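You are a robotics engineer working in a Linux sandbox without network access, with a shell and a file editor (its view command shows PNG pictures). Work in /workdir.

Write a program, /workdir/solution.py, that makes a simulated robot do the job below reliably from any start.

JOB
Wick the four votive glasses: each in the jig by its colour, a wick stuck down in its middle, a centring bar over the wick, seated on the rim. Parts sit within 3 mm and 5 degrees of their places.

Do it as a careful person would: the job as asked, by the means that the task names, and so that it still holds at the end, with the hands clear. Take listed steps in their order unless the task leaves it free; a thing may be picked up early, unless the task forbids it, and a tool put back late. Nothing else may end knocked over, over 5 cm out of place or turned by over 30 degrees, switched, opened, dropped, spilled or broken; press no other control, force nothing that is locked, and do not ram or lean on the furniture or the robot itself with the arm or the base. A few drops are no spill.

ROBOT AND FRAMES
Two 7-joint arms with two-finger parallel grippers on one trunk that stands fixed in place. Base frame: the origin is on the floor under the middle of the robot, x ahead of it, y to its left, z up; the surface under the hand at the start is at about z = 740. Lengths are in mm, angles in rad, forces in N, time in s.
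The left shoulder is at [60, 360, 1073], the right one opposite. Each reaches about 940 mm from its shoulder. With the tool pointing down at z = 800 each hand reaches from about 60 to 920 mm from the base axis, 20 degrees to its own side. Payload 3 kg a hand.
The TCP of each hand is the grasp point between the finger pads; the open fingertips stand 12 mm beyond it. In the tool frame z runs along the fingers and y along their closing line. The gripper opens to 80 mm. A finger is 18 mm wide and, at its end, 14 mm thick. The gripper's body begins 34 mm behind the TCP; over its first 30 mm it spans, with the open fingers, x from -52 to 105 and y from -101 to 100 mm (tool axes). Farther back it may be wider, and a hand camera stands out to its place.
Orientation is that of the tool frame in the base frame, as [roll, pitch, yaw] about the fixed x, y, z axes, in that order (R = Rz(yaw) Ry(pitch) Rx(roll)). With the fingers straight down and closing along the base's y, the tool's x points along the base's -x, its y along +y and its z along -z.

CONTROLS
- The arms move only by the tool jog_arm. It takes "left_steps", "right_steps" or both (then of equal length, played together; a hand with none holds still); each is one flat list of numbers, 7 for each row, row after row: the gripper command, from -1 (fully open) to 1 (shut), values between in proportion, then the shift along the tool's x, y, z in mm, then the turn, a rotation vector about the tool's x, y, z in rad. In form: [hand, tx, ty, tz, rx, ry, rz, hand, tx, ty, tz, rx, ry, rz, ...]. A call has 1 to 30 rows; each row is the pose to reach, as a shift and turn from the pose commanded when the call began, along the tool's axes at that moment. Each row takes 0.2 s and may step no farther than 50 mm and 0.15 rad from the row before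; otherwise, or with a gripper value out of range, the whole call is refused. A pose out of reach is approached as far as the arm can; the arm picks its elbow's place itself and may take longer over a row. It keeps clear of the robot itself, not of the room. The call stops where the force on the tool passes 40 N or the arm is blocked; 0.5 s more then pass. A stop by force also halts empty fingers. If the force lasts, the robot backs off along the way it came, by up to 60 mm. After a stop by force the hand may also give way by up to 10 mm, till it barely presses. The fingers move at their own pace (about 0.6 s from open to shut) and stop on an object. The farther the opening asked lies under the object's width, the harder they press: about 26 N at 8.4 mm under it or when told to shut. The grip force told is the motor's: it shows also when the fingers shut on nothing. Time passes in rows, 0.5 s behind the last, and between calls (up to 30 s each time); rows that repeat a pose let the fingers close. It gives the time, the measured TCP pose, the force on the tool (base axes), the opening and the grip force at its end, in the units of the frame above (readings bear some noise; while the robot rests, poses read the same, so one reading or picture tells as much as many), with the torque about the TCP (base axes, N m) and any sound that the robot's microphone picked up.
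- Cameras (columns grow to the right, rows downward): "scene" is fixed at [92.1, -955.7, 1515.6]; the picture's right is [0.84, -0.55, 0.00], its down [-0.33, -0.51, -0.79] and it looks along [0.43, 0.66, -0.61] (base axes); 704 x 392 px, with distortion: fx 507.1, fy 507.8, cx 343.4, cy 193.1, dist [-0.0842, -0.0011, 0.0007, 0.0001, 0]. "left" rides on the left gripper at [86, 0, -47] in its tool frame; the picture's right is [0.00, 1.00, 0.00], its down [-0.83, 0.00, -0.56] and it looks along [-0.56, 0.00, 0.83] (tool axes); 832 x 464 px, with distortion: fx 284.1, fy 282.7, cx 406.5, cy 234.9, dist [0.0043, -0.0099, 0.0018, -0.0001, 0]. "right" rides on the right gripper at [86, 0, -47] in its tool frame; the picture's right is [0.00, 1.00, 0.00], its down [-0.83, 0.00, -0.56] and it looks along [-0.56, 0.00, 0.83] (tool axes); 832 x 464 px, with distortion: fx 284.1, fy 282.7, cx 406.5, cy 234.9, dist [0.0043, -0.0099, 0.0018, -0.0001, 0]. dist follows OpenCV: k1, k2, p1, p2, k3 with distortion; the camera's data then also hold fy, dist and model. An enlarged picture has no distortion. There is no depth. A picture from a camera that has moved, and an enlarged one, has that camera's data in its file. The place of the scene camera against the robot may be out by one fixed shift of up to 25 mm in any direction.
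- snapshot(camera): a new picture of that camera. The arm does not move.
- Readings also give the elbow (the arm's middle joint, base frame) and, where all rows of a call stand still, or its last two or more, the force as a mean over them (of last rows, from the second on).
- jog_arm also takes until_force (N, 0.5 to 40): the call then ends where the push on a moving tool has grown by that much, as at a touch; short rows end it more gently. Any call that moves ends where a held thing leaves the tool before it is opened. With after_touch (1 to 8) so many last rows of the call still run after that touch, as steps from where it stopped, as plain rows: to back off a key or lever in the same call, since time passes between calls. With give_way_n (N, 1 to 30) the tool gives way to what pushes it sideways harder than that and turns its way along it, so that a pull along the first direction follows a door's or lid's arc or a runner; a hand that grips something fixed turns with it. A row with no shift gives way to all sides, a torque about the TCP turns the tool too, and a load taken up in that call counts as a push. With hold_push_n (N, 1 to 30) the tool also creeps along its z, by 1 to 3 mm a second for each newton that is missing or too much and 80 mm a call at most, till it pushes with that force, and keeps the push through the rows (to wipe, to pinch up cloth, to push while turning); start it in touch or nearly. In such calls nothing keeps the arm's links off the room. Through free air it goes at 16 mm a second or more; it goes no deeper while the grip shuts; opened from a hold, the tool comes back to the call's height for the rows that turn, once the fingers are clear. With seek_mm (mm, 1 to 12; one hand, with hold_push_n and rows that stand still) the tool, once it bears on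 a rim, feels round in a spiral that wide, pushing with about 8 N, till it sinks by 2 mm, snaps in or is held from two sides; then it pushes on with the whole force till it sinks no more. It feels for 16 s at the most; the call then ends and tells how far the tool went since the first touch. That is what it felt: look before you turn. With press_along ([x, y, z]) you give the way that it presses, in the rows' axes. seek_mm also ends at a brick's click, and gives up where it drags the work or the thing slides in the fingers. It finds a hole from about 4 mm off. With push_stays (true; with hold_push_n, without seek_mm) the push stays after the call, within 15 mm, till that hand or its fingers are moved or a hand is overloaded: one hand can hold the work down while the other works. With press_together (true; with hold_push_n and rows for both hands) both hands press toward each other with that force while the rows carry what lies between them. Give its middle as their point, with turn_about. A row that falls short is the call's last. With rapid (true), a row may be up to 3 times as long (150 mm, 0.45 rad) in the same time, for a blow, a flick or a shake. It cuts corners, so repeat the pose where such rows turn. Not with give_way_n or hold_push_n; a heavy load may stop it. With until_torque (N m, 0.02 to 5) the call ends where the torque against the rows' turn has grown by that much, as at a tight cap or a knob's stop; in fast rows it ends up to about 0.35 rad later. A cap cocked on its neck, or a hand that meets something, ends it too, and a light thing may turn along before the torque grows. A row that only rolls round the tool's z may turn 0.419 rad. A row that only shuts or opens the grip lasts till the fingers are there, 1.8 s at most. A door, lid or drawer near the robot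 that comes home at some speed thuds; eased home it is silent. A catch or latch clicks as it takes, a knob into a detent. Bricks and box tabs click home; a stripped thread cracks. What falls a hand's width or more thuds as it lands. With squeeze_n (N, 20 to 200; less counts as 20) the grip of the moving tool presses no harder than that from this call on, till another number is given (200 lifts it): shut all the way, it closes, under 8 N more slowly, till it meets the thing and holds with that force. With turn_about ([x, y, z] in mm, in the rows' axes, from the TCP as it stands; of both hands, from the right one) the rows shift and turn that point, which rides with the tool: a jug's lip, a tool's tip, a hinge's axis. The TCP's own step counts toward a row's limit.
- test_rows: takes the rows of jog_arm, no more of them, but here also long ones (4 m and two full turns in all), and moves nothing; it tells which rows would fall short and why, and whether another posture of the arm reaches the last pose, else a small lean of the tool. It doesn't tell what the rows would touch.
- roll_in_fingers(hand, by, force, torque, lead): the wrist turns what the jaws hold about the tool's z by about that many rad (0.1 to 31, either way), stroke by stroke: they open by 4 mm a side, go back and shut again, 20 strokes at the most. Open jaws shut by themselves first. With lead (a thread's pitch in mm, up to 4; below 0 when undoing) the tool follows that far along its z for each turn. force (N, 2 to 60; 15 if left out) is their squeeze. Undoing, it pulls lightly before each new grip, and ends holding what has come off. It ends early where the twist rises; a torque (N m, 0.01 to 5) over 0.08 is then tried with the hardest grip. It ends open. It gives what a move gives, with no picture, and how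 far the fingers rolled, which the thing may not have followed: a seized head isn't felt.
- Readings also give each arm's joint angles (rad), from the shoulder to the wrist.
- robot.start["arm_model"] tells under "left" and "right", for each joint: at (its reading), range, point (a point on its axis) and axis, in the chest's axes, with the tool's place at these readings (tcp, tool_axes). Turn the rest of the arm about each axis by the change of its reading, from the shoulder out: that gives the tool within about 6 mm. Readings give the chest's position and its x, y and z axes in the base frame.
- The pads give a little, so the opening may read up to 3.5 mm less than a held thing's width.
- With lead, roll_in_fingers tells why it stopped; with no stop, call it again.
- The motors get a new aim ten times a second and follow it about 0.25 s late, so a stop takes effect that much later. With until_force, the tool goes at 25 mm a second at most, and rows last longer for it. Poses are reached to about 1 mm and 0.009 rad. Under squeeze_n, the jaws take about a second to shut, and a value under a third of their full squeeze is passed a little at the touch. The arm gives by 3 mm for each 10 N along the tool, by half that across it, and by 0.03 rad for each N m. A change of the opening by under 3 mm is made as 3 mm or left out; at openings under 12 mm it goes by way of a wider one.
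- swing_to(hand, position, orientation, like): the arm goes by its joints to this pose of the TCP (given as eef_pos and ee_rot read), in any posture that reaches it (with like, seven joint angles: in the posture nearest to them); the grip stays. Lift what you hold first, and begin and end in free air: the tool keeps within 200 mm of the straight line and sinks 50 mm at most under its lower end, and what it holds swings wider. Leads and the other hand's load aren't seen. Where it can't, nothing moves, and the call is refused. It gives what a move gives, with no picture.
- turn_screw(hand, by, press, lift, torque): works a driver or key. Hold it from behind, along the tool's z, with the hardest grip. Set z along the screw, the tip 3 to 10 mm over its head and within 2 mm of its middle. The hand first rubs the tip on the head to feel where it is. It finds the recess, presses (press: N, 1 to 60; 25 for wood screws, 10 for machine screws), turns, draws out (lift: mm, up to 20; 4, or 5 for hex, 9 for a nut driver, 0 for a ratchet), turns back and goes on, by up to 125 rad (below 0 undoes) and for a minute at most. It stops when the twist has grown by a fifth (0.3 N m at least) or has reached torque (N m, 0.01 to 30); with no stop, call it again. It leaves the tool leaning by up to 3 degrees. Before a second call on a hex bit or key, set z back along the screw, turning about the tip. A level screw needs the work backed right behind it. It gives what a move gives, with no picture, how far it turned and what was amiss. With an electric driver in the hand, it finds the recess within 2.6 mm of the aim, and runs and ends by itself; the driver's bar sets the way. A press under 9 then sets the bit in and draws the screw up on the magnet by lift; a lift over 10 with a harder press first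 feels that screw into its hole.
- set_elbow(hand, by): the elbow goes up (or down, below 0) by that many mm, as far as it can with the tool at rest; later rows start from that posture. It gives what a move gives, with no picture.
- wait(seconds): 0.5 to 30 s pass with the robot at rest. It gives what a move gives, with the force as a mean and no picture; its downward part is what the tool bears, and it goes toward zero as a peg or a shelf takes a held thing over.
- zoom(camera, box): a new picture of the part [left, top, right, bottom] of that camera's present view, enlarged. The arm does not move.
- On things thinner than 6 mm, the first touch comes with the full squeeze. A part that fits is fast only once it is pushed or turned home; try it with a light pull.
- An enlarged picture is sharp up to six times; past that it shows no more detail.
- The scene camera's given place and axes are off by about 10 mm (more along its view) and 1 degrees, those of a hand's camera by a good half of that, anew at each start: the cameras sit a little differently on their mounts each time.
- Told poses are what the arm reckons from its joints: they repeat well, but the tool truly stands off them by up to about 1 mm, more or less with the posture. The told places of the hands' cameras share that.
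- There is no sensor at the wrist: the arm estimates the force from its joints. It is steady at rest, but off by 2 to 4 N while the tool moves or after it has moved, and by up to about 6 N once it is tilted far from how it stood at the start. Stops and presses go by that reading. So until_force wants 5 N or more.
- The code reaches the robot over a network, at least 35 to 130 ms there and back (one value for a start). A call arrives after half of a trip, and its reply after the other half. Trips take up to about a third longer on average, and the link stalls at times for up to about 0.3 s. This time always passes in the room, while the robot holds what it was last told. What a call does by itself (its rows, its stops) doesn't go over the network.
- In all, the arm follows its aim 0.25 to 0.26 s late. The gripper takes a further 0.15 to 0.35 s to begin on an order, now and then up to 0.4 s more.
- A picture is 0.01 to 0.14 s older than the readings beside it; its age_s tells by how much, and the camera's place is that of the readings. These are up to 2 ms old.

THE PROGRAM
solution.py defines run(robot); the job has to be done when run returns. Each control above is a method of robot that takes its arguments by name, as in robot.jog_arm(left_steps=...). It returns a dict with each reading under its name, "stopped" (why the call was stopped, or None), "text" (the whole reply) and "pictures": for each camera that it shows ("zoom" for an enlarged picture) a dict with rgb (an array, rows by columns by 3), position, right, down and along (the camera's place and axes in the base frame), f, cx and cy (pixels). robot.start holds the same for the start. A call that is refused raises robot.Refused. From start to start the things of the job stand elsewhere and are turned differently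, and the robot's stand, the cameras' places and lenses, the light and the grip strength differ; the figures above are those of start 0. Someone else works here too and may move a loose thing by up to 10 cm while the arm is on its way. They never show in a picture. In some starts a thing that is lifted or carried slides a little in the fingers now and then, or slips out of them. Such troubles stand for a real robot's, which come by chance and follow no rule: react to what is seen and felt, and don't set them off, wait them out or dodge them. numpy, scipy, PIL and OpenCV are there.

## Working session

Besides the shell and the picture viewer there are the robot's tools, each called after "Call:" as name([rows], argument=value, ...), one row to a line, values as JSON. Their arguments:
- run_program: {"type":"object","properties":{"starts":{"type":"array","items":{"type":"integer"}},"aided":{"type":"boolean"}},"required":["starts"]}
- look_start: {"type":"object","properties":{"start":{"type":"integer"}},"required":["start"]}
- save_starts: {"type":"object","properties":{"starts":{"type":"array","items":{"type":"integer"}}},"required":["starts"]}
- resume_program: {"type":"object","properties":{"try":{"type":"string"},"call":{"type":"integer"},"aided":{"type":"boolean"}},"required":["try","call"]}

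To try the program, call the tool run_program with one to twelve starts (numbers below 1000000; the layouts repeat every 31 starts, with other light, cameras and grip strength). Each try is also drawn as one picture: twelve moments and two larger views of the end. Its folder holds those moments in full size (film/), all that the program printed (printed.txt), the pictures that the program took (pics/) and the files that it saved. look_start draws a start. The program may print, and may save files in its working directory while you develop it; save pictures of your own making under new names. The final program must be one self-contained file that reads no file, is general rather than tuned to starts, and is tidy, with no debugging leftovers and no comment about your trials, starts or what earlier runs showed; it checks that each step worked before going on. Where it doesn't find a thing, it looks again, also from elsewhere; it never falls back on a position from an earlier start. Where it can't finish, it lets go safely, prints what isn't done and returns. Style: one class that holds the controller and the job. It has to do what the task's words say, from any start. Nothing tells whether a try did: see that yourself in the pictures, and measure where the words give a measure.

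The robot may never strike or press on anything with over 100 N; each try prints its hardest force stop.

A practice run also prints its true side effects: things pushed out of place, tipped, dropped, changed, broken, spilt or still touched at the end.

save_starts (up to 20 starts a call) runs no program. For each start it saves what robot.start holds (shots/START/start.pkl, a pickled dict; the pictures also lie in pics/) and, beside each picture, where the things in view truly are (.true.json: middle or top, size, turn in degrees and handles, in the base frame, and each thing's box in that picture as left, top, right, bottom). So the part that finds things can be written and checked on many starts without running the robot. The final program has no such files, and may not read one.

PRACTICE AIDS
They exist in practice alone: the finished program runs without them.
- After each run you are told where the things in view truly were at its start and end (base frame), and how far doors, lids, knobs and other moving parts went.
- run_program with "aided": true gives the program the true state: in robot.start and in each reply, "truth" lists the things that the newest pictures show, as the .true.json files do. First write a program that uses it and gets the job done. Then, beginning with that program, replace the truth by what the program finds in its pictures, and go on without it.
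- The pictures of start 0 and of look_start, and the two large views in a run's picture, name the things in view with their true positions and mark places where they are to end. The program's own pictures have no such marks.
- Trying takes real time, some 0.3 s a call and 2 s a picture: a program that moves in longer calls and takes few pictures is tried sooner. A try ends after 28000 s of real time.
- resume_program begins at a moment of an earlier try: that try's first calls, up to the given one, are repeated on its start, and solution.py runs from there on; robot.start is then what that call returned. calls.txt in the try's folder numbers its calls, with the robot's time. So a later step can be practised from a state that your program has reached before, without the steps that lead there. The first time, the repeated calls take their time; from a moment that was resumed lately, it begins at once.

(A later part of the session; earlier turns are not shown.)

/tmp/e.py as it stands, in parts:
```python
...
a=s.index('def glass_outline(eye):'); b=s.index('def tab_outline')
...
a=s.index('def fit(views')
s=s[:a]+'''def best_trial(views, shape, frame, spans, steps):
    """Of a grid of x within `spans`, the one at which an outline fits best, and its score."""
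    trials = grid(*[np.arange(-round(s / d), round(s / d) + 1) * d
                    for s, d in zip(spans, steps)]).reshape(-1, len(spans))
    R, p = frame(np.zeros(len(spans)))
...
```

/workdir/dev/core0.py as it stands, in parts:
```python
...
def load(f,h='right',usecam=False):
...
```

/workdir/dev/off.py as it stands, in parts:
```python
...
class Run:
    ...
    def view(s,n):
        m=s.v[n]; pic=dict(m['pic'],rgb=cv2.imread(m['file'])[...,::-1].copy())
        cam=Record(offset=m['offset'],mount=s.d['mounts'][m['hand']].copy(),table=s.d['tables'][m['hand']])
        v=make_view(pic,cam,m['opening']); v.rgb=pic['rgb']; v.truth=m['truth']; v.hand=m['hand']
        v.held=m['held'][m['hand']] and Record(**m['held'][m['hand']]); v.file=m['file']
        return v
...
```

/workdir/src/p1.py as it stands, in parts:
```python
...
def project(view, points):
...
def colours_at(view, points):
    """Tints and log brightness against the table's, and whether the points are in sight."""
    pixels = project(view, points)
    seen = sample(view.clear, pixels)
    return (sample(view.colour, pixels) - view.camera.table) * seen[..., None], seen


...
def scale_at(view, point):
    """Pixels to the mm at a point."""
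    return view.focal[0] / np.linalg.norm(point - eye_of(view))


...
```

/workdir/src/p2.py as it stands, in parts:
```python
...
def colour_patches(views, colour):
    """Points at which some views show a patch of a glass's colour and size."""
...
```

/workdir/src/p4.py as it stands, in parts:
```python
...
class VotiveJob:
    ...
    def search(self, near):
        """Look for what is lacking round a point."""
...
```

```bash
cd /workdir; cat dev/off.py; cat dev/sb.sh; cat dev/ed.py; ls runs/025_start422/pics | head -5; sed -n '/^\[103 /,/^\[135 /p' runs/025_start427/log.txt | cut -c1-230 | head -70
```

```text
import sys,os,glob,pickle,json,time
os.chdir('/workdir')
for k in '1234': exec(open(f'src/p{k}.py').read())
np.set_printoptions(precision=2,suppress=True,linewidth=200)
class Run:
    def __init__(s,name,start='*'):
        s.dir=glob.glob(f'runs/{int(name):03d}_start{start}')[0]
        s.d=pickle.load(open(s.dir+'/dbg.pkl','rb'))
        files=sorted([f for f in glob.glob(s.dir+'/pics/*.png') if not os.path.basename(f).startswith('000')],key=lambda f:int(os.path.basename(f).split('_')[0]))
        files=files[len(files)-len(s.d['views']):]
        s.v={v['n']:dict(v,file=f) for v,f in zip(s.d['views'],files)}
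    def view(s,n):
        m=s.v[n]; pic=dict(m['pic'],rgb=cv2.imread(m['file'])[...,::-1].copy())
        cam=Record(offset=m['offset'],mount=s.d['mounts'][m['hand']].copy(),table=s.d['tables'][m['hand']])
        v=make_view(pic,cam,m['opening']); v.rgb=pic['rgb']; v.truth=m['truth']; v.hand=m['hand']
        v.held=m['held'][m['hand']] and Record(**m['held'][m['hand']]); v.file=m['file']
        return v
def draw(v,items,img=None):
    img=v.rgb[...,::-1].copy() if img is None else img
    for k,(shape,R,p) in enumerate(items):
        px,_=image_outline(v,outline_in(v,shape,R,p),R,p)
        for q in px: cv2.circle(img,(int(q[0]*16),int(q[1]*16)),14,[(0,0,255),(255,0,0),(0,255,0),(0,255,255)][k%4],-1,cv2.LINE_AA,4)
    return img
#!/bin/bash
# sb.sh run start pattern before after
grep -m1 -B${4:-8} -A${5:-8} "SETBACK.*$3" runs/0$1_start$2/log.txt | grep -v found | sed 's/ q \[[^]]*\]//; s/  */ /g' | cut -c1-${6:-170}; echo
def sub(path, *pairs):
    s=open(path).read()
    for a,b in zip(pairs[::2],pairs[1::2]):
        assert s.count(a)==1,(s.count(a),a)
        s=s.replace(a,b)
    open(path,'w').write(s)
000_left.json
000_left.png
000_right.json
000_right.png
000_scene.json
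[103 190.8s r316]  fit <genexpr> glass x [-1.64 -1.71 -7.26  0.01  0.02] p [645.89 -41.42 739.74] tilt 1.0 yaw 0.0 sup 0.84 ERR [ 0.36 -0.71 -0.26] truetilt 0
[103 190.8s r316]  fit <genexpr> glass x [ 2.62 -1.35 -9.89  0.01 -0.16] p [653.64 -41.71 737.26] tilt 5.6 yaw 179.9 sup 0.70 ERR [ 4.62 -0.35 -2.89] truetilt 0
[103 190.8s r316]  fit <genexpr> glass x [ 0.34  1.18 -9.15 -0.02 -0.14] p [649.75 -35.21 738.1 ] tilt 7.2 yaw -119.9 sup 0.69 ERR [ 2.34  2.18 -2.15] truetilt 0
[103 190.8s r316]  fit <genexpr> glass x [-4.02 -1.84 -7.55 -0.02 -0.1 ] p [639.13 -42.33 739.84] tilt 9.1 yaw 0.0 sup 0.63 ERR [-2.02 -0.84 -0.55] truetilt 0
[103 190.8s r316]  fit <genexpr> glass x [-2.74  0.98 -8.18 -0.   -0.12] p [643.11 -35.28 739.12] tilt 8.0 yaw -60.0 sup 0.64 ERR [-0.74  1.98 -1.18] truetilt 0
[103 190.8s r316]  fit <genexpr> glass x [-0.36 -4.26 -6.21 -0.03 -0.13] p [650.43 -47.28 741.06] tilt 7.6 yaw 120.1 sup 0.65 ERR [ 1.64 -3.26  0.79] truetilt 0
[103 190.8s r316]  fit <genexpr> glass x [-3.04 -2.8  -8.81  0.03 -0.12] p [641.96 -46.05 738.51] tilt 8.2 yaw 59.9 sup 0.65 ERR [-1.04 -1.8  -1.81] truetilt 0
[103 190.8s r317]  fit <genexpr> glass x [ 7.96 -1.13 -8.62  0.   -0.14] p [667.66 -41.26 740.68] tilt 22.2 yaw 180.0 sup 0.47 ERR [ 9.96 -0.13 -1.62] truetilt 0
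[103 190.8s r317]  fit <genexpr> glass x [ 5.74  4.79 -7.83 -0.07 -0.1 ] p [663.7  -26.97 741.99] tilt 24.6 yaw -149.8 sup 0.47 ERR [ 7.74  5.79 -0.83] truetilt 0
[103 190.8s r317]  fit <genexpr> glass x [ 4.04  6.62 -7.3   0.02 -0.09] p [659.06 -22.41 742.56] tilt 24.8 yaw -120.1 sup 0.43 ERR [ 6.04  7.62 -0.3 ] truetilt 0
[103 190.8s r317]  fit <genexpr> glass x [ 10.27  -6.31 -10.87  -0.01  -0.09] p [669.72 -52.39 738.97] tilt 24.7 yaw 150.0 sup 0.43 ERR [12.27 -5.31 -3.87] truetilt 0
[103 190.8s r317]  fit <genexpr> glass x [15.39  6.7  -4.74  0.05 -0.05] p [681.87 -23.5  750.38] tilt 42.4 yaw -148.3 sup 0.40 ERR [17.39  7.7   2.26] truetilt 0
[103 190.8s r317]  fit <genexpr> glass x [14.56  0.81 -9.64 -0.01 -0.12] p [681.32 -35.45 743.97] tilt 38.1 yaw -169.4 sup 0.35 ERR [16.56  1.81 -2.64] truetilt 0
[103 190.8s r317]  fit <genexpr> glass x [ 0.13 10.1  -7.58  0.05 -0.04] p [649.67 -15.45 743.04] tilt 27.9 yaw -90.1 sup 0.40 ERR [ 2.13 11.1  -0.58] truetilt 0
[103 190.8s r317] STRAY green [97, 100, 103] (array([645.89, -41.42, 770.74]), 'tilt 0') true ([646.0, -41.0, 771.0], 0) cpu 10.6
[103 190.8s r317] > survey
[103 190.8s r317] found bar[ 735.83 -713.42  740.  ]1.40 bar[ 849.49 -569.06  740.  ]1.25 bar[ 667.66 -748.34  740.  ]1.16 bar[ 816.3  -786.69  740.  ]0.95 blueglass[756.61 124.77 740.  ]1.56 pinkglass[ 706.45 -174.03  767.47]LYIN
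[103 190.8s r317] > seat_glass [blue pink green]
[103 190.8s r317] > pick right greenglass[645.89 -41.42 739.74]
[104 203.2s r326]   jog right 5  [629.4, -50.7, 871.2] F [0.2, -1.7, -0.4] w 71.6 0.0 q [-0.06  0.66  0.61  1.81 -0.48  0.84 -0.31]
[105 204.8s r328]   jog right 5  [645.8, -41.6, 835.8] F [1.1, 0.7, -0.2] w 71.6 0.0 q [ 0.02  0.75  0.55  1.72 -0.51  0.81 -0.07]
[106 204.8s r330]  fit sight glass x [0.17 0.15] p [646.06 -41.27 739.74] tilt 0.0 yaw 0.0 sup 0.88 ERR [ 0.06 -0.27 -0.26] truetilt 0
[107 207.5s r332]   jog right 4 {'until_force': 10} [646.1, -40.8, 788.0] F [1.3, -1.2, 0.5] w 71.6 0.1 q [ 0.06  0.84  0.5   1.69 -0.55  0.74 -0.05]
[108 209.2s r334]   jog right 1  [646.2, -40.9, 788.1] F [1.3, -1.1, 0.5] w 53.5 43.1 q [ 0.06  0.84  0.5   1.69 -0.55  0.74 -0.05]
[108 209.2s r334] picked [646.14 -40.97 787.98   0.87   0.    -0.  ] held [ 0.47 -0.   48.36] w 53.5
[108 209.2s r334] > set_aside right
[109 211.2s r338]   jog right 7  [603.9, -63.2, 813.4] F [-0.3, -0.2, -1.1] w 53.5 42.9 q [-0.01  0.68  0.53  1.92 -0.53  0.68 -0.03]
[110 213.0s r342]   jog right 6 {'until_force': 7.0} [603.4, -63.0, 795.5] F [0.2, -0.1, -1.5] w 53.5 43.1 q [ 0.01  0.72  0.5   1.91 -0.55  0.65 -0.02]
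[111 214.6s r345]   jog right 5 {'until_force': 7.0} [603.8, -63.2, 787.8] F [1.7, -1.6, 0.9] w 53.5 43.3 q [ 0.01  0.73  0.49  1.9  -0.56  0.64 -0.02] TOUCH
[111 214.6s r345] > let_go right 48
[112 215.8s r347]   jog right 1  [603.8, -63.2, 787.8] F [1.8, -1.4, 0.7] w 66.3 0.1 q [ 0.01  0.73  0.49  1.9  -0.56  0.64 -0.02]
[113 217.0s r349]   jog right 3  [603.4, -63.3, 835.9] F [-0.1, -0.6, -3.7] w 66.3 0.1 q [-0.03  0.63  0.55  1.93 -0.49  0.71 -0.06]
[113 217.0s r349] > seat_glass [blue pink green]
[113 217.0s r349] > pick right greenglass[603.58 -63.51 740.  ]
[114 218.5s r350]   jog right 2  [603.6, -63.2, 836.1] F [-1.3, -0.1, -3.6] w 72.3 0.1 q [-0.03  0.63  0.55  1.93 -0.49  0.71 -0.06]
[115 218.5s r352]  fit sight glass x [ 0.11 -0.25] p [603.68 -63.76 740.  ] tilt 0.0 yaw 0.0 sup 0.89 ERR [0.68 0.24 0.  ] truetilt 0
[116 221.2s r355]   jog right 4 {'until_force': 10} [603.1, -63.8, 788.3] F [0.2, -1.2, -0.8] w 72.3 0.1 q [ 0.02  0.73  0.48  1.91 -0.55  0.64 -0.03]
[117 223.1s r358]   jog right 1  [603.1, -63.8, 788.2] F [0.1, -1.2, -0.9] w 53.5 42.7 q [ 0.02  0.73  0.49  1.91 -0.55  0.64 -0.03]
[117 223.1s r358] picked [603.25 -63.79 788.17   0.87   0.    -0.  ] held [-0.31 -0.   48.2 ] w 53.5
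[117 223.1s r358] > set_aside right
[118 224.9s r361]   jog right 6  [603.5, -63.2, 813.1] F [-0.1, -0.9, -0.3] w 53.5 42.6 q [ 0.    0.68  0.51  1.92 -0.51  0.68 -0.04]
[119 226.7s r365]   jog right 6 {'until_force': 7.0} [603.7, -63.5, 794.7] F [-0.1, -1.4, 0.1] w 53.5 43.6 q [ 0.02  0.71  0.49  1.91 -0.53  0.65 -0.03]
[120 228.3s r370]   jog right 5 {'until_force': 7.0} [603.4, -63.1, 788.1] F [-2.1, -0.2, 2.0] w 53.5 42.9 q [ 0.03  0.72  0.48  1.91 -0.54  0.64 -0.02] TOUCH
[120 228.3s r370] > let_go right 48
[121 229.5s r371]   jog right 1  [603.4, -63.1, 788.1] F [-1.6, -0.2, 1.2] w 66.3 0.0 q [ 0.03  0.72  0.48  1.91 -0.54  0.64 -0.03]
[122 230.7s r372]   jog right 3  [603.4, -63.6, 835.8] F [0.0, -0.8, -2.2] w 66.3 0.0 q [-0.01  0.63  0.53  1.93 -0.48  0.7  -0.06]
[122 230.7s r372] > seat_glass [blue pink green]
[122 230.7s r372] > pick right greenglass[603.65 -62.78 740.  ]
[123 232.3s r374]   jog right 2  [602.8, -62.4, 836.0] F [0.1, -1.1, -1.6] w 72.3 0.1 q [-0.01  0.63  0.53  1.93 -0.48  0.71 -0.06]
[124 232.3s r375]  fit sight glass x [-0.24 -0.63] p [603.41 -63.4  740.  ] tilt 0.0 yaw 0.0 sup 0.87 ERR [ 0.41 -0.4   0.  ] truetilt 0
[125 235.1s r378]   jog right 4 {'until_force': 10} [603.3, -63.2, 788.0] F [-0.7, -1.3, 1.4] w 72.3 0.0 q [ 0.03  0.72  0.47  1.91 -0.53  0.64 -0.04]
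[126 236.8s r381]   jog right 1  [603.5, -64.1, 788.1] F [-0.7, -1.2, 1.3] w 53.5 43.0 q [ 0.03  0.72  0.47  1.91 -0.53  0.64 -0.04]
[126 236.8s r381] picked [603.43 -63.7  788.05   0.87   0.    -0.  ] held [-0.48  0.   48.1 ] w 53.5
[126 236.8s r381] > set_aside right
[127 238.6s r384]   jog right 6  [603.6, -63.6, 813.0] F [-0.7, -0.5, -1.7] w 53.5 43.6 q [ 0.01  0.67  0.5   1.92 -0.5   0.67 -0.06]
[128 240.4s r387]   jog right 6 {'until_force': 7.0} [603.4, -63.3, 795.0] F [-0.7, 0.1, -2.4] w 53.5 42.9 q [ 0.03  0.71  0.48  1.91 -0.52  0.65 -0.04]
[129 242.0s r391]   jog right 5 {'until_force': 7.0} [603.3, -62.9, 788.0] F [-0.9, -1.4, -0.8] w 53.5 43.0 q [ 0.04  0.72  0.47  1.91 -0.52  0.64 -0.03] TOUCH
[129 242.0s r391] > let_go right 48
[130 242.9s r392]   jog right 1  [603.5, -63.6, 787.6] F [-0.7, 0.0, -0.9] w 66.3 0.0 q [ 0.04  0.72  0.47  1.91 -0.52  0.63 -0.04]
[131 244.2s r393]   jog right 3  [602.7, -63.6, 835.4] F [-0.7, -0.1, -0.9] w 66.3 0.1 q [ 0.    0.62  0.52  1.94 -0.46  0.7  -0.07]
[131 244.2s r393] > seat_glass [blue pink green]
[131 244.2s r393] > pick right greenglass[603.62 -62.55 740.  ]
[132 245.7s r395]   jog right 2  [603.8, -63.3, 835.6] F [-0.5, -0.9, -0.2] w 72.3 0.1 q [ 0.    0.62  0.52  1.93 -0.46  0.7  -0.07]
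[133 245.7s r397]  fit sight glass x [ 0.22 -0.98] p [603.84 -63.53 740.  ] tilt 0.0 yaw 0.0 sup 0.88 ERR [-0.16 -0.53  0.  ] truetilt 0
[134 248.4s r399]   jog right 4 {'until_force': 10} [603.1, -63.3, 788.2] F [0.0, -0.5, 0.4] w 72.3 0.0 q [ 0.04  0.72  0.46  1.91 -0.51  0.63 -0.04]
[135 250.1s r401]   jog right 1  [603.0, -63.2, 788.2] F [0.4, -0.8, 0.2] w 53.5 42.7 q [ 0.04  0.72  0.46  1.91 -0.52  0.63 -0.04]
```

```bash
cd /workdir; cat > dev/v_lying.py <<'E'
exec(open('/workdir/dev/off.py').read())
cases=[(422,'pink',[57,60,63]),(422,'yellow',[73,76,79]),(424,'yellow',[152,155,158]),(426,'green',[146,149,152]),(429,'pink',[69,72,75]),(431,'blue',[131,134,137]),(422,'yellow',[209,212,215]),(422,'blue',[94,97,100])]
rows=[]
for s,c,ns in cases:
    r=Run(25,s); row=[]
    T=[t for n in ns for t in (r.view(n).truth or []) if c in t['name']][-1]
    for n in ns:
        v=r.view(n); px=project(v,np.array(T['centre'],float)); h=int(55*scale_at(v,np.array(T['centre'],float)))+12
        im=cv2.getRectSubPix(v.rgb[...,::-1].copy(),(2*h,2*h),tuple(map(float,px)))
        row.append(cv2.resize(im,(250,250),interpolation=cv2.INTER_CUBIC))
    rows.append(np.hstack(row)); print(T)
cv2.imwrite('/tmp/a.png',np.hstack([np.vstack(rows[:4]),np.vstack(rows[4:])]))
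E
python3 dev/v_lying.py
```

```text
{'name': 'pink votive glass', 'centre': [454.0, -39.0, 767.0], 'size': [54.0, 54.0, 62.0], 'yaw': -81.0, 'tilt': 90, 'foot_top_z': [730.0, 804.0]}
{'name': 'yellow votive glass', 'centre': [749.0, -34.0, 767.0], 'size': [54.0, 54.0, 62.0], 'yaw': -63.0, 'tilt': 90, 'foot_top_z': [732.0, 802.0]}
{'name': 'yellow votive glass', 'centre': [762.0, -17.0, 767.0], 'size': [54.0, 54.0, 62.0], 'yaw': 91.0, 'tilt': 90, 'foot_top_z': [731.0, 803.0]}
{'name': 'green votive glass', 'centre': [694.0, 169.0, 767.0], 'size': [54.0, 54.0, 62.0], 'yaw': -15.0, 'tilt': 90, 'foot_top_z': [729.0, 805.0]}
{'name': 'pink votive glass', 'centre': [465.0, -199.0, 767.0], 'size': [54.0, 54.0, 62.0], 'yaw': -82.0, 'tilt': 90, 'foot_top_z': [732.0, 802.0]}
{'name': 'blue votive glass', 'centre': [493.0, 155.0, 767.0], 'size': [54.0, 54.0, 62.0], 'yaw': -119.0, 'tilt': 90, 'foot_top_z': [735.0, 799.0]}
{'name': 'yellow votive glass', 'centre': [482.0, -34.0, 771.0], 'size': [54.0, 54.0, 62.0], 'yaw': -94.0, 'tilt': 180, 'foot_top_z': [740.0, 802.0]}
{'name': 'blue votive glass', 'centre': [508.0, -50.0, 771.0], 'size': [54.0, 54.0, 62.0], 'yaw': -36.0, 'tilt': 0, 'foot_top_z': [740.0, 802.0]}
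```

View /tmp/a.png

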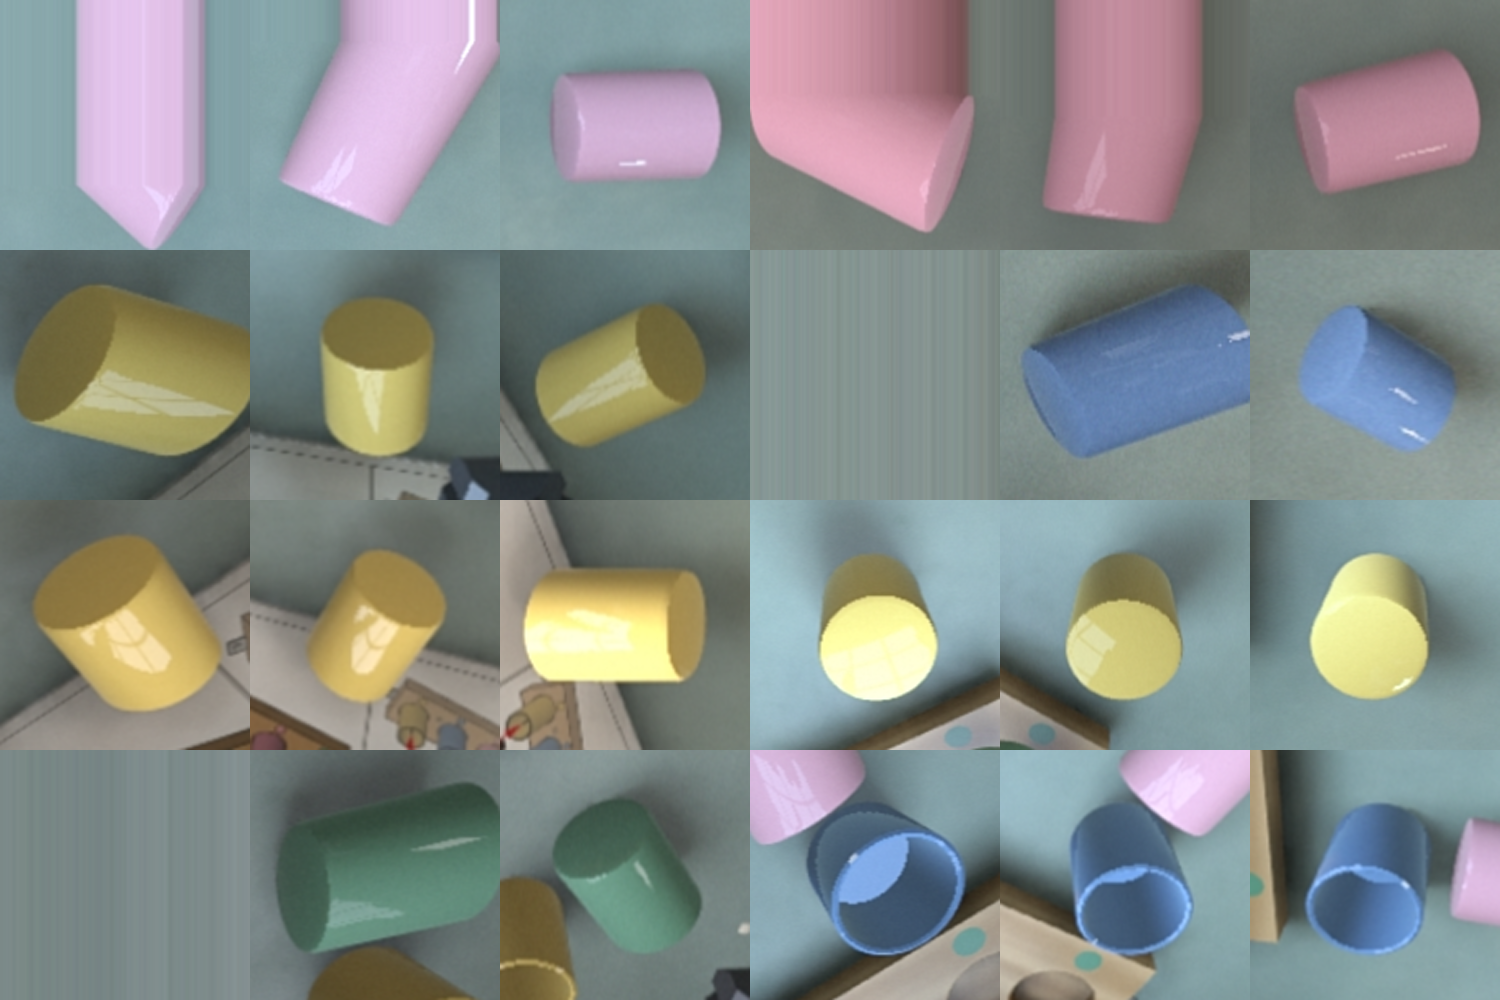

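```bash
cd /workdir; cat > dev/v_lying2.py <<'E'
exec(open('/workdir/dev/off.py').read())
import re
ims=[]
for s in range(422,434):
    r=Run(25,s)
    for l in open(r.dir+'/log.txt'):
        m=re.match(r'\[(\d+) .*fit sight glass.*truetilt (\d+)',l)
        if m and 20<int(m[2])<170:
            print(s,l.strip()[:200])
            im=cv2.imread(r.v[int(m[1])]['file']); k=300/max(im.shape[:2]); im=cv2.resize(im,None,fx=k,fy=k,interpolation=cv2.INTER_AREA)
            o=np.zeros((300,300,3),np.uint8); o[:im.shape[0],:im.shape[1]]=im[:300,:300]; cv2.putText(o,f'{s} {m[1]}',(5,20),0,0.6,(0,0,255),2); ims.append(o)
while len(ims)%5: ims.append(ims[0]*0)
cv2.imwrite('/tmp/a.png',np.vstack([np.hstack(ims[i:i+5]) for i in range(0,len(ims),5)]))
E
python3 dev/v_lying2.py; grep -B12 -m1 "SETBACK.*fell short" runs/025_start425/log.txt | cut -c1-260;  grep -B4 -m1 "SETBACK.*fell short" runs/025_start433/log.txt | cut -c1-300; grep -B3 -m1 "SETBACK.*fell short" runs/025_start428/log.txt | cut -c1-300
```

```text
422 [149 277.8s r451]  fit sight glass x [12.25  7.11 -0.09] p [434.01 -38.17 768.7 ] tilt 91.4 yaw -172.1 sup -0.03 ERR [30.85 20.89  0.97] truetilt 90
422 [162 306.6s r491]  fit sight glass x [ 2.99 -0.26 -0.  ] p [468.23 -58.64 766.97] tilt 90.4 yaw -2.2 sup 0.59 ERR [ 3.32 -0.33 -0.24] truetilt 90
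422 [190 351.6s r557]  fit sight glass x [2.65 1.37 0.01] p [780.69 -17.8  766.53] tilt 89.4 yaw -158.7 sup 0.73 ERR [ 4.08  2.12 -0.17] truetilt 90
423 [177 347.8s r579]  fit sight glass x [ 0.37  0.48 -0.02] p [ 607.88 -209.25  766.82] tilt 55.5 yaw -0.7 sup 0.66 ERR [ 0.39 -0.6   0.38] truetilt 59
424 [161 299.8s r515]  fit sight glass x [2.39 0.72 0.02] p [796.11 -17.06 767.59] tilt 89.6 yaw 173.6 sup 0.73 ERR [ 3.11 -0.62  0.82] truetilt 90
425 [162 299.2s r516]  fit sight glass x [ 1.08 -1.92  0.01] p [ 640.67 -436.6   768.87] tilt 89.7 yaw 162.4 sup 0.77 ERR [ 1.7  -0.58  2.03] truetilt 90
426 [212 411.3s r668]  fit sight glass x [-1.65  0.15 -0.01] p [508.06 -10.49 766.95] tilt 90.1 yaw 178.4 sup 0.44 ERR [-2.97  0.15 -0.1 ] truetilt 90
426 [230 451.9s r722]  fit sight glass x [ 1.71  2.87 -0.02] p [702.98 202.84 768.29] tilt 89.5 yaw -106.0 sup 0.54 ERR [0.6  3.99 1.56] truetilt 90
429 [234 467.5s r771]  fit sight glass x [ 1.73  0.53 -0.01] p [ 435.01 -203.78  768.1 ] tilt 90.8 yaw -169.0 sup 0.52 ERR [ 0.72 -0.58  0.69] truetilt 90
430 [109 209.8s r354]  fit sight glass x [ 0.07 -1.23  0.01] p [ 606.87 -185.9   767.5 ] tilt 60.4 yaw 18.4 sup 0.97 ERR [-0.47 -0.65 -0.19] truetilt 61
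430 [135 251.2s r427]  fit sight glass x [-1.55 -0.32  0.01] p [764.45   1.73 767.38] tilt 89.8 yaw -152.9 sup 0.45 ERR [0.11 0.19 0.47] truetilt 90
430 [181 348.4s r585]  fit sight glass x [-6.17  0.22  0.05] p [759.12   2.64 770.15] tilt 93.0 yaw 29.8 sup 0.38 ERR [-4.49 -0.36  1.53] truetilt 90
430 [194 378.3s r633]  fit sight glass x [-5.59 -0.42  0.04] p [759.9    1.83 769.73] tilt 92.9 yaw 29.1 sup 0.39 ERR [-3.88 -0.84  1.17] truetilt 90
430 [207 407.6s r676]  fit sight glass x [-4.76 -0.39  0.02] p [760.6    2.02 770.19] tilt 93.3 yaw 28.1 sup 0.40 ERR [-3.4  -0.16  1.43] truetilt 90
431 [204 397.3s r678]  fit sight glass x [ 1.44 -1.62  0.03] p [465.6  167.36 769.17] tilt 89.6 yaw -28.0 sup 0.41 ERR [ 0.11 -1.92  2.38] truetilt 90
431 [220 432.3s r724]  fit sight glass x [ 1.96 -2.29  0.01] p [420.58 -79.35 767.46] tilt 90.3 yaw -45.4 sup 0.57 ERR [ 1.14 -2.96  0.29] truetilt 90
431 [247 475.4s r777]  fit sight glass x [-0.38 -2.78 -0.06] p [520.54 138.03 767.24] tilt 90.6 yaw -32.5 sup 0.64 ERR [ 1.15 -0.7  -0.06] truetilt 90
[159 282.5s r502] found bar[ 561.3  -411.21  740.  ]2.66 bar[ 507.21 -552.76  740.  ]2.39 bar[ 671.55 -507.43  740.  ]2.29 bar[ 811.1  -526.85  740.  ]2.29 yellowglass[ 639.59 -434.68  768.87]LYING0.00 wick[ 815.46 -405.84  744.  ]3.41 wick[ 761.87 -412.01  74
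[159 282.5s r502] > seat_glass [yellow]
[159 282.5s r502] > pick right yellowglass[ 639.59 -434.68  768.87]
[160 295.6s r511]   jog right 8  [596.9, -364.5, 871.9] F [-0.8, 1.3, -0.4] w 71.6 0.2 q [-1.97 -0.55  2.1   2.44  0.15  0.19 -2.12]
[161 299.2s r515]   jog right 8  [596.3, -417.6, 819.1] F [-2.2, 1.6, 0.9] w 71.6 0.0 q [-2.66 -0.5   2.6   2.21 -2.85  0.24  0.15]
[162 299.2s r516]  fit sight glass x [ 1.08 -1.92  0.01] p [ 640.67 -436.6   768.87] tilt 89.7 yaw 162.4 sup 0.77 ERR [ 1.7  -0.58  2.03] truetilt 90
[163 301.9s r519]   jog right 4 {'until_force': 10} [596.7, -419.8, 771.1] F [-2.9, 1.1, 1.7] w 71.6 0.0 q [-2.76 -0.6   2.71  2.19 -2.86  0.33  0.18]
[164 303.6s r521]   jog right 1  [596.6, -419.8, 771.0] F [-3.0, 0.9, 1.5] w 53.6 37.2 q [-2.76 -0.6   2.71  2.19 -2.86  0.33  0.18]
[164 303.6s r521] picked [ 596.63 -419.81  771.08    2.78   -0.78   -0.  ] held [31.93 -0.   34.78] w 53.6
[164 303.6s r521] > set_aside right
[165 305.6s r524]   jog right 7  [568.1, -399.2, 827.5] F [-1.4, 1.3, -1.6] w 53.6 36.9 q [-2.44 -0.69  2.26  2.03 -2.38 -0.39  0.02]
[166 306.9s r526]   jog right 7  [551.9, -386.3, 828.9] F [-0.8, 0.3, 0.0] w 53.6 37.2 q [-2.77 -0.64  2.66  1.87 -2.87 -0.57  0.61] MSG right hand out of reach, approached as far as the arm can: row 3 (row 3: joint 5, 6 at its end (1 is at the shoulder); shor
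[166 306.9s r526] SETBACK set_aside the right arm did not get there (it fell short)
[189 357.7s r590]   jog right 6  [390.1, -500.0, 1060.7] F [0.9, 0.0, 0.2] w 65.9 0.1 q [-1.35 -0.89  0.84  2.62  0.65  1.28 -0.95]
[190 359.7s r592]   jog left 7  [488.2, 194.0, 969.9] F [1.1, 0.1, -1.3] w 72.0 0.0 q [ 1.82 -0.82 -1.4   2.44 -0.94  1.09  0.15]
[191 361.5s r593]   jog left 6  [573.3, 41.3, 893.5] F [0.1, -0.9, -0.5] w 72.0 0.2 q [ 2.55 -1.03 -1.84  1.96 -1.09  1.09 -0.46]
[192 363.0s r595]   jog left 6  [627.8, -54.6, 872.0] F [-0.8, -0.9, -1.9] w 72.0 0.0 q [ 2.85 -1.56 -1.58  1.48 -1.49  1.5  -0.94] MSG left hand out of reach, approached as far as the arm can: row 4 (row 4: joint 1 at its end (1 is at the shoulder); short by 4.0 mm and 0.017 rad)
[192 363.0s r595] SETBACK pick the left arm did not get there (it fell short)
[278 542.5s r955]   jog right 8  [662.1, -442.0, 939.8] F [0.9, -1.8, 0.5] w 79.9 0.1 q [-2.14 -1.04  1.73  1.89  1.1   1.28 -0.47]
[279 544.7s r957]   jog right 8  [694.3, -644.2, 940.2] F [0.0, -0.8, 1.1] w 79.9 0.0 q [-2.68 -1.19  1.77  1.5   1.17  1.41  0.36]
[280 546.0s r958]   jog right 8  [703.5, -706.5, 939.5] F [1.0, 0.2, -1.0] w 79.9 0.0 q [-2.86 -1.42  1.57  1.29  1.42  1.61  0.63] MSG right hand out of reach, approached as far as the arm can: row 3 (row 3: joint 1 at its end (1 is at the shoulder); short by 14.0 mm and 0.07 rad)
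[280 546.0s r958] SETBACK search the right arm did not get there (it fell short)
```

View /tmp/a.png

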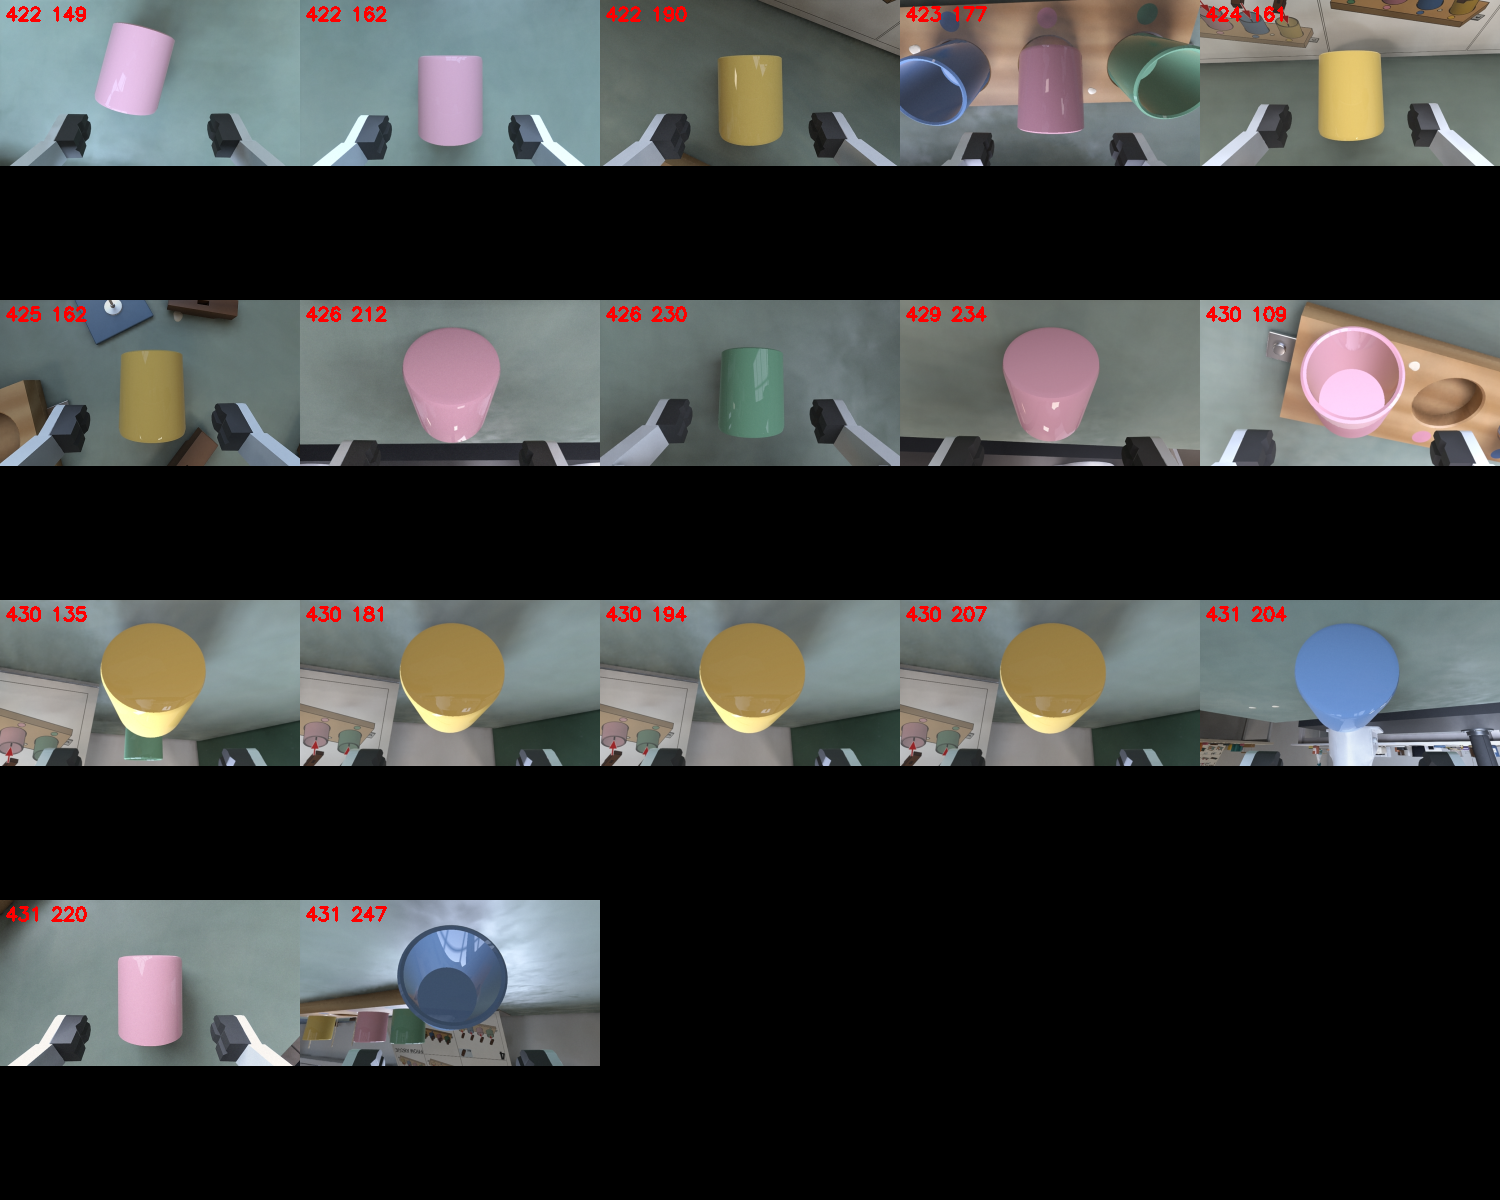

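```bash
cd /workdir; cat > dev/joints.py <<'E'
import re,glob,sys,pickle,numpy as np
np.set_printoptions(precision=2,suppress=True,linewidth=200)
st=pickle.load(open('shots/0/start.pkl','rb')); rg=np.array(st['arm_model']['right']['range']); print(rg.T)
for f in sorted(sum((glob.glob(f'runs/0{n}_*/log.txt') for n in sys.argv[1:]),[])):
    out=[]
    for h in ('left','right'):
        Q=np.array([np.array(m[1].split(),float) for l in open(f) if f'jog {h}' in l and (m:=re.search(r' q \[([^]]*)\]',l))])
        if len(Q): out.append(np.minimum(Q.min(0)-rg[:,0],rg[:,1]-Q.max(0)))
    print(f[5:18],*out)
E
python3 dev/joints.py 19 20 21 25; ls runs | tr '\n' ' '
```

```text
[[-2.86 -1.73 -2.86  0.1  -2.86 -0.58 -3.65]
 [ 2.86  1.73  2.86  3.04  2.86  3.12  2.08]]
019_start24/l [2.11 0.77 2.4  0.3  2.46 1.27 0.9 ] [2.1  0.33 2.14 0.38 1.63 0.94 0.92]
019_start311/ [2.1  0.67 2.38 0.3  2.44 0.94 0.9 ] [1.84 0.51 1.75 0.28 2.07 0.87 0.87]
019_start312/ [2.08 0.71 2.39 0.31 2.45 1.33 0.9 ] [1.9  0.58 1.97 0.26 2.22 0.83 0.83]
019_start313/ [2.24 0.64 2.35 0.31 2.42 0.98 0.88] [2.25 0.71 2.32 0.36 2.33 0.87 0.92]
019_start314/ [2.19 0.65 2.4  0.31 2.46 0.87 0.9 ] [1.37 0.45 1.47 0.28 2.16 0.65 0.92]
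019_start318/ [2.19 0.53 2.4  0.31 2.46 0.92 0.9 ] [2.09 0.4  2.08 0.37 2.23 1.04 0.91]
019_start319/ [2.22 0.64 2.36 0.3  2.42 0.94 0.89] [1.74 0.43 1.78 0.36 2.01 0.89 0.91]
019_start320/ [2.18 0.8  2.37 0.3  2.46 0.85 0.9 ] [2.24 0.49 2.22 0.27 2.31 0.84 0.91]
019_start321/ [2.18 0.79 2.35 0.3  2.45 0.87 0.89] [1.73 0.64 2.06 0.38 2.05 0.87 0.71]
019_start323/ [2.13 0.71 2.36 0.3  2.42 1.32 0.89] [2.03 0.61 2.17 0.26 2.3  0.84 0.91]
019_start336/ [2.05 0.61 2.37 0.31 2.43 1.31 0.89] [1.87 0.29 1.89 0.34 1.33 0.88 0.01]
019_start339/ [2.21 0.65 2.39 0.31 2.45 1.06 0.9 ] [2.08 0.45 2.11 0.38 2.22 0.91 0.89]
020_start400/ [2.13 0.69 2.39 0.3  2.5  0.88 0.9 ] [2.11 0.54 2.21 0.37 2.27 0.86 0.9 ]
020_start401/ [2.17 0.59 2.43 0.31 2.48 1.07 0.92] [2.18 0.45 2.24 0.37 2.29 0.93 0.9 ]
020_start402/ [2.07 0.68 2.38 0.3  2.44 1.03 0.9 ] [1.81 0.56 1.9  0.36 2.13 0.85 0.88]
020_start403/ [2.09 0.76 2.36 0.17 2.42 1.3  0.89] [1.82 0.43 1.91 0.2  2.07 0.91 0.9 ]
020_start404/ [2.17 0.76 2.33 0.31 2.39 0.93 0.87] [1.9  0.53 2.02 0.37 2.16 0.91 0.9 ]
020_start405/ [2.09 0.62 2.37 0.31 2.43 1.34 0.89] [2.06 0.62 2.17 0.38 2.23 1.03 0.89]
020_start406/ [2.2  0.64 2.4  0.3  2.45 0.98 0.9 ] [2.16 0.71 2.19 0.36 2.27 0.88 0.9 ]
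020_start407/ [2.21 0.63 2.31 0.17 2.45 0.88 0.9 ] [1.74 0.39 1.64 0.19 2.02 0.84 0.12]
020_start408/ [2.16 0.51 2.39 0.3  2.47 0.82 0.91] [2.05 0.45 2.21 0.31 2.24 0.84 0.9 ]
020_start409/ [2.08 0.76 2.39 0.31 2.45 0.95 0.9 ] [0.91 0.43 0.62 0.27 2.01 0.9  0.92]
020_start410/ [2.13 0.68 2.37 0.31 2.43 0.93 0.89] [1.44 0.34 1.64 0.38 1.89 0.93 0.9 ]
020_start411/ [2.19 0.52 2.41 0.3  2.47 0.92 0.91] [2.02 0.4  2.04 0.38 2.18 1.04 0.88]
021_start405/ [1.86 0.68 2.33 0.31 2.46 1.33 0.98] [2.04 0.62 2.16 0.38 2.21 0.83 0.88]
021_start407/ [1.93 0.64 2.41 0.16 2.53 0.88 0.97] [1.33 0.42 1.7  0.2  1.89 1.12 0.86]
021_start412/ [1.93 0.64 2.31 0.3  2.47 0.97 0.98] [1.72 0.41 1.75 0.38 1.96 0.91 0.87]
021_start413/ [1.74 0.77 2.24 0.31 2.45 0.89 1.01] [2.03 0.48 2.01 0.36 2.15 1.11 0.86]
021_start414/ [1.94 0.79 2.43 0.3  2.52 0.89 0.96] [2.08 0.98 2.11 0.38 2.19 0.83 0.87]
021_start415/ [1.92 0.51 2.35 0.17 2.45 0.86 1.  ] [1.5  0.34 1.62 0.21 2.02 0.96 0.93]
021_start416/ [1.83 0.66 2.28 0.31 2.44 1.09 0.99] [1.96 0.61 2.1  0.36 2.33 0.99 0.88]
021_start417/ [1.76 0.49 2.21 0.31 2.32 1.05 1.  ] [2.11 0.51 2.11 0.37 2.23 1.03 0.89]
021_start418/ [1.8  0.79 2.22 0.31 2.41 1.03 1.  ] [1.23 0.35 1.58 0.38 2.17 0.92 0.88]
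021_start419/ [1.85 0.82 2.31 0.31 2.44 1.42 1.01] [1.95 0.61 2.2  0.37 2.24 1.01 0.88]
021_start420/ [2.01 0.56 2.46 0.31 2.57 0.96 0.97] [1.72 0.38 1.82 0.38 2.16 0.68 0.87]
021_start421/ [2.06 0.71 2.47 0.17 2.57 1.11 0.97] [1.4  0.41 1.52 0.21 1.75 1.1  0.86]
025_start422/ [1.67 0.57 2.03 0.17 1.62 0.99 1.01] [1.87 0.55 1.34 0.38 0.91 0.65 0.66]
025_start423/ [1.34 0.46 1.82 0.3  2.15 1.01 0.96] [0.33 0.4  0.4  0.38 1.72 0.87 0.72]
025_start424/ [1.7  0.83 1.97 0.31 2.28 0.87 1.01] [0.32 0.27 0.36 0.38 0.93 0.54 0.49]
025_start425/ [1.39 0.64 1.82 0.31 2.19 1.05 0.95] [ 0.09  0.41  0.15  0.38 -0.02 -0.    0.64]
025_start426/ [1.67 0.61 1.86 0.27 2.23 0.11 0.77] [2.06 0.71 1.82 0.31 2.15 0.98 0.77]
025_start427/ [1.84 0.79 2.3  0.31 2.44 1.42 1.02] [1.97 0.47 2.01 0.38 2.19 1.07 0.73]
025_start428/ [0.39 0.5  0.5  0.17 2.11 0.94 0.58] [0.   0.27 0.35 0.24 1.44 1.18 0.6 ]
025_start429/ [1.62 0.74 2.39 0.17 0.15 1.   0.97] [0.32 0.65 0.38 0.21 1.89 0.94 0.54]
025_start430/ [1.9  0.31 2.23 0.31 2.03 0.76 0.4 ] [1.82 0.66 1.79 0.38 1.81 0.88 0.7 ]
025_start431/ [0.   0.29 0.52 0.27 0.39 1.06 0.23] [0.69 0.5  0.39 0.25 1.5  1.04 0.72]
025_start432/ [1.94 0.59 2.33 0.31 2.47 1.07 0.94] [0.32 0.71 0.35 0.38 1.88 1.23 0.55]
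025_start433/ [0.   0.17 0.61 0.3  1.37 1.1  0.65] [0.32 0.67 0.38 0.38 1.78 1.18 0.64]
003_start0 004_start0 005_start0 005_start31 005_start62 006_start0 007_start0 008_start0 009_start0 011_start0 012_start1 012_start20 012_start26 012_start6 013_start6 014_start6 015_start6 016_start26 016_start6 017_start26 017_start6 018_start0 018_start12 018_start14 018_start15 018_start16 018_start19 018_start24 018_start26 018_start27 018_start5 018_start6 018_start7 019_start24 019_start311 019_start312 019_start313 019_start314 019_start318 019_start319 019_start320 019_start321 019_start323 019_start336 019_start339 020_start400 020_start401 020_start402 020_start403 020_start404 020_start405 020_start406 020_start407 020_start408 020_start409 020_start410 020_start411 021_start405 021_start407 021_start412 021_start413 021_start414 021_start415 021_start416 021_start417 021_start418 021_start419 021_start420 021_start421 022_start419 023_start419 024_start419 025_start422 025_start423 025_start424 025_start425 025_start426 025_start427 025_start428 025_start429 025_start430 025_start431 025_start432 025_start433 
```

```bash
cd /workdir; cat > dev/v_none.py <<'E'
exec(open('/workdir/dev/off.py').read())
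cases=[(428,'pink',[57,60,63]),(429,'blue',[84,87,90]),(428,'green',[219,222,225]),(431,'pink',[85,88,91])]
rows=[]
for s,c,ns in cases:
    r=Run(25,s); vs=[r.view(n) for n in ns]
    T=[t for v in vs for t in (v.truth or []) if c in t['name']][-1]
    print(s,c,T['centre'],colour_patches(vs,c),[colours_at(v,np.array([[T['centre']]],float))[0].ravel() for v in vs])
    rows.append(np.hstack([cv2.resize(v.rgb[...,::-1],None,fx=.6,fy=.6,interpolation=cv2.INTER_AREA) for v in vs]))
cv2.imwrite('/tmp/a.png',np.vstack(rows))
E
python3 dev/v_none.py
```

```text
428 pink [529.0, -32.0, 771.0] [array([ 576., -888.,  778.]), array([ 576., -976.,  778.])] [array([0.04, 0.05, 0.24], dtype=float32), array([0.04, 0.05, 0.24], dtype=float32), array([0.04, 0.05, 0.24], dtype=float32)]
429 blue [607.0, -228.0, 793.0] [array([ 432., -828.,  778.]), array([ 660., -832.,  778.])] [array([-0.1 ,  0.29,  0.35], dtype=float32), array([-0.1 ,  0.29,  0.22], dtype=float32), array([-0.16,  0.34,  0.06], dtype=float32)]
428 green [609.0, -31.0, 783.0] [array([1064.,  516.,  778.]), array([912., 384., 778.])] [array([-0.21, -0.15,  0.18], dtype=float32), array([-0.07, -0.04,  0.14], dtype=float32), array([-0.06, -0.01,  0.24], dtype=float32)]
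431 pink [398.0, -54.0, 767.0] [array([424., -76., 778.]), array([ 580., -836.,  778.])] [array([ 0.,  0., -0.], dtype=float32), array([ 0.,  0., -0.], dtype=float32), array([0.08, 0.02, 0.55], dtype=float32)]
```

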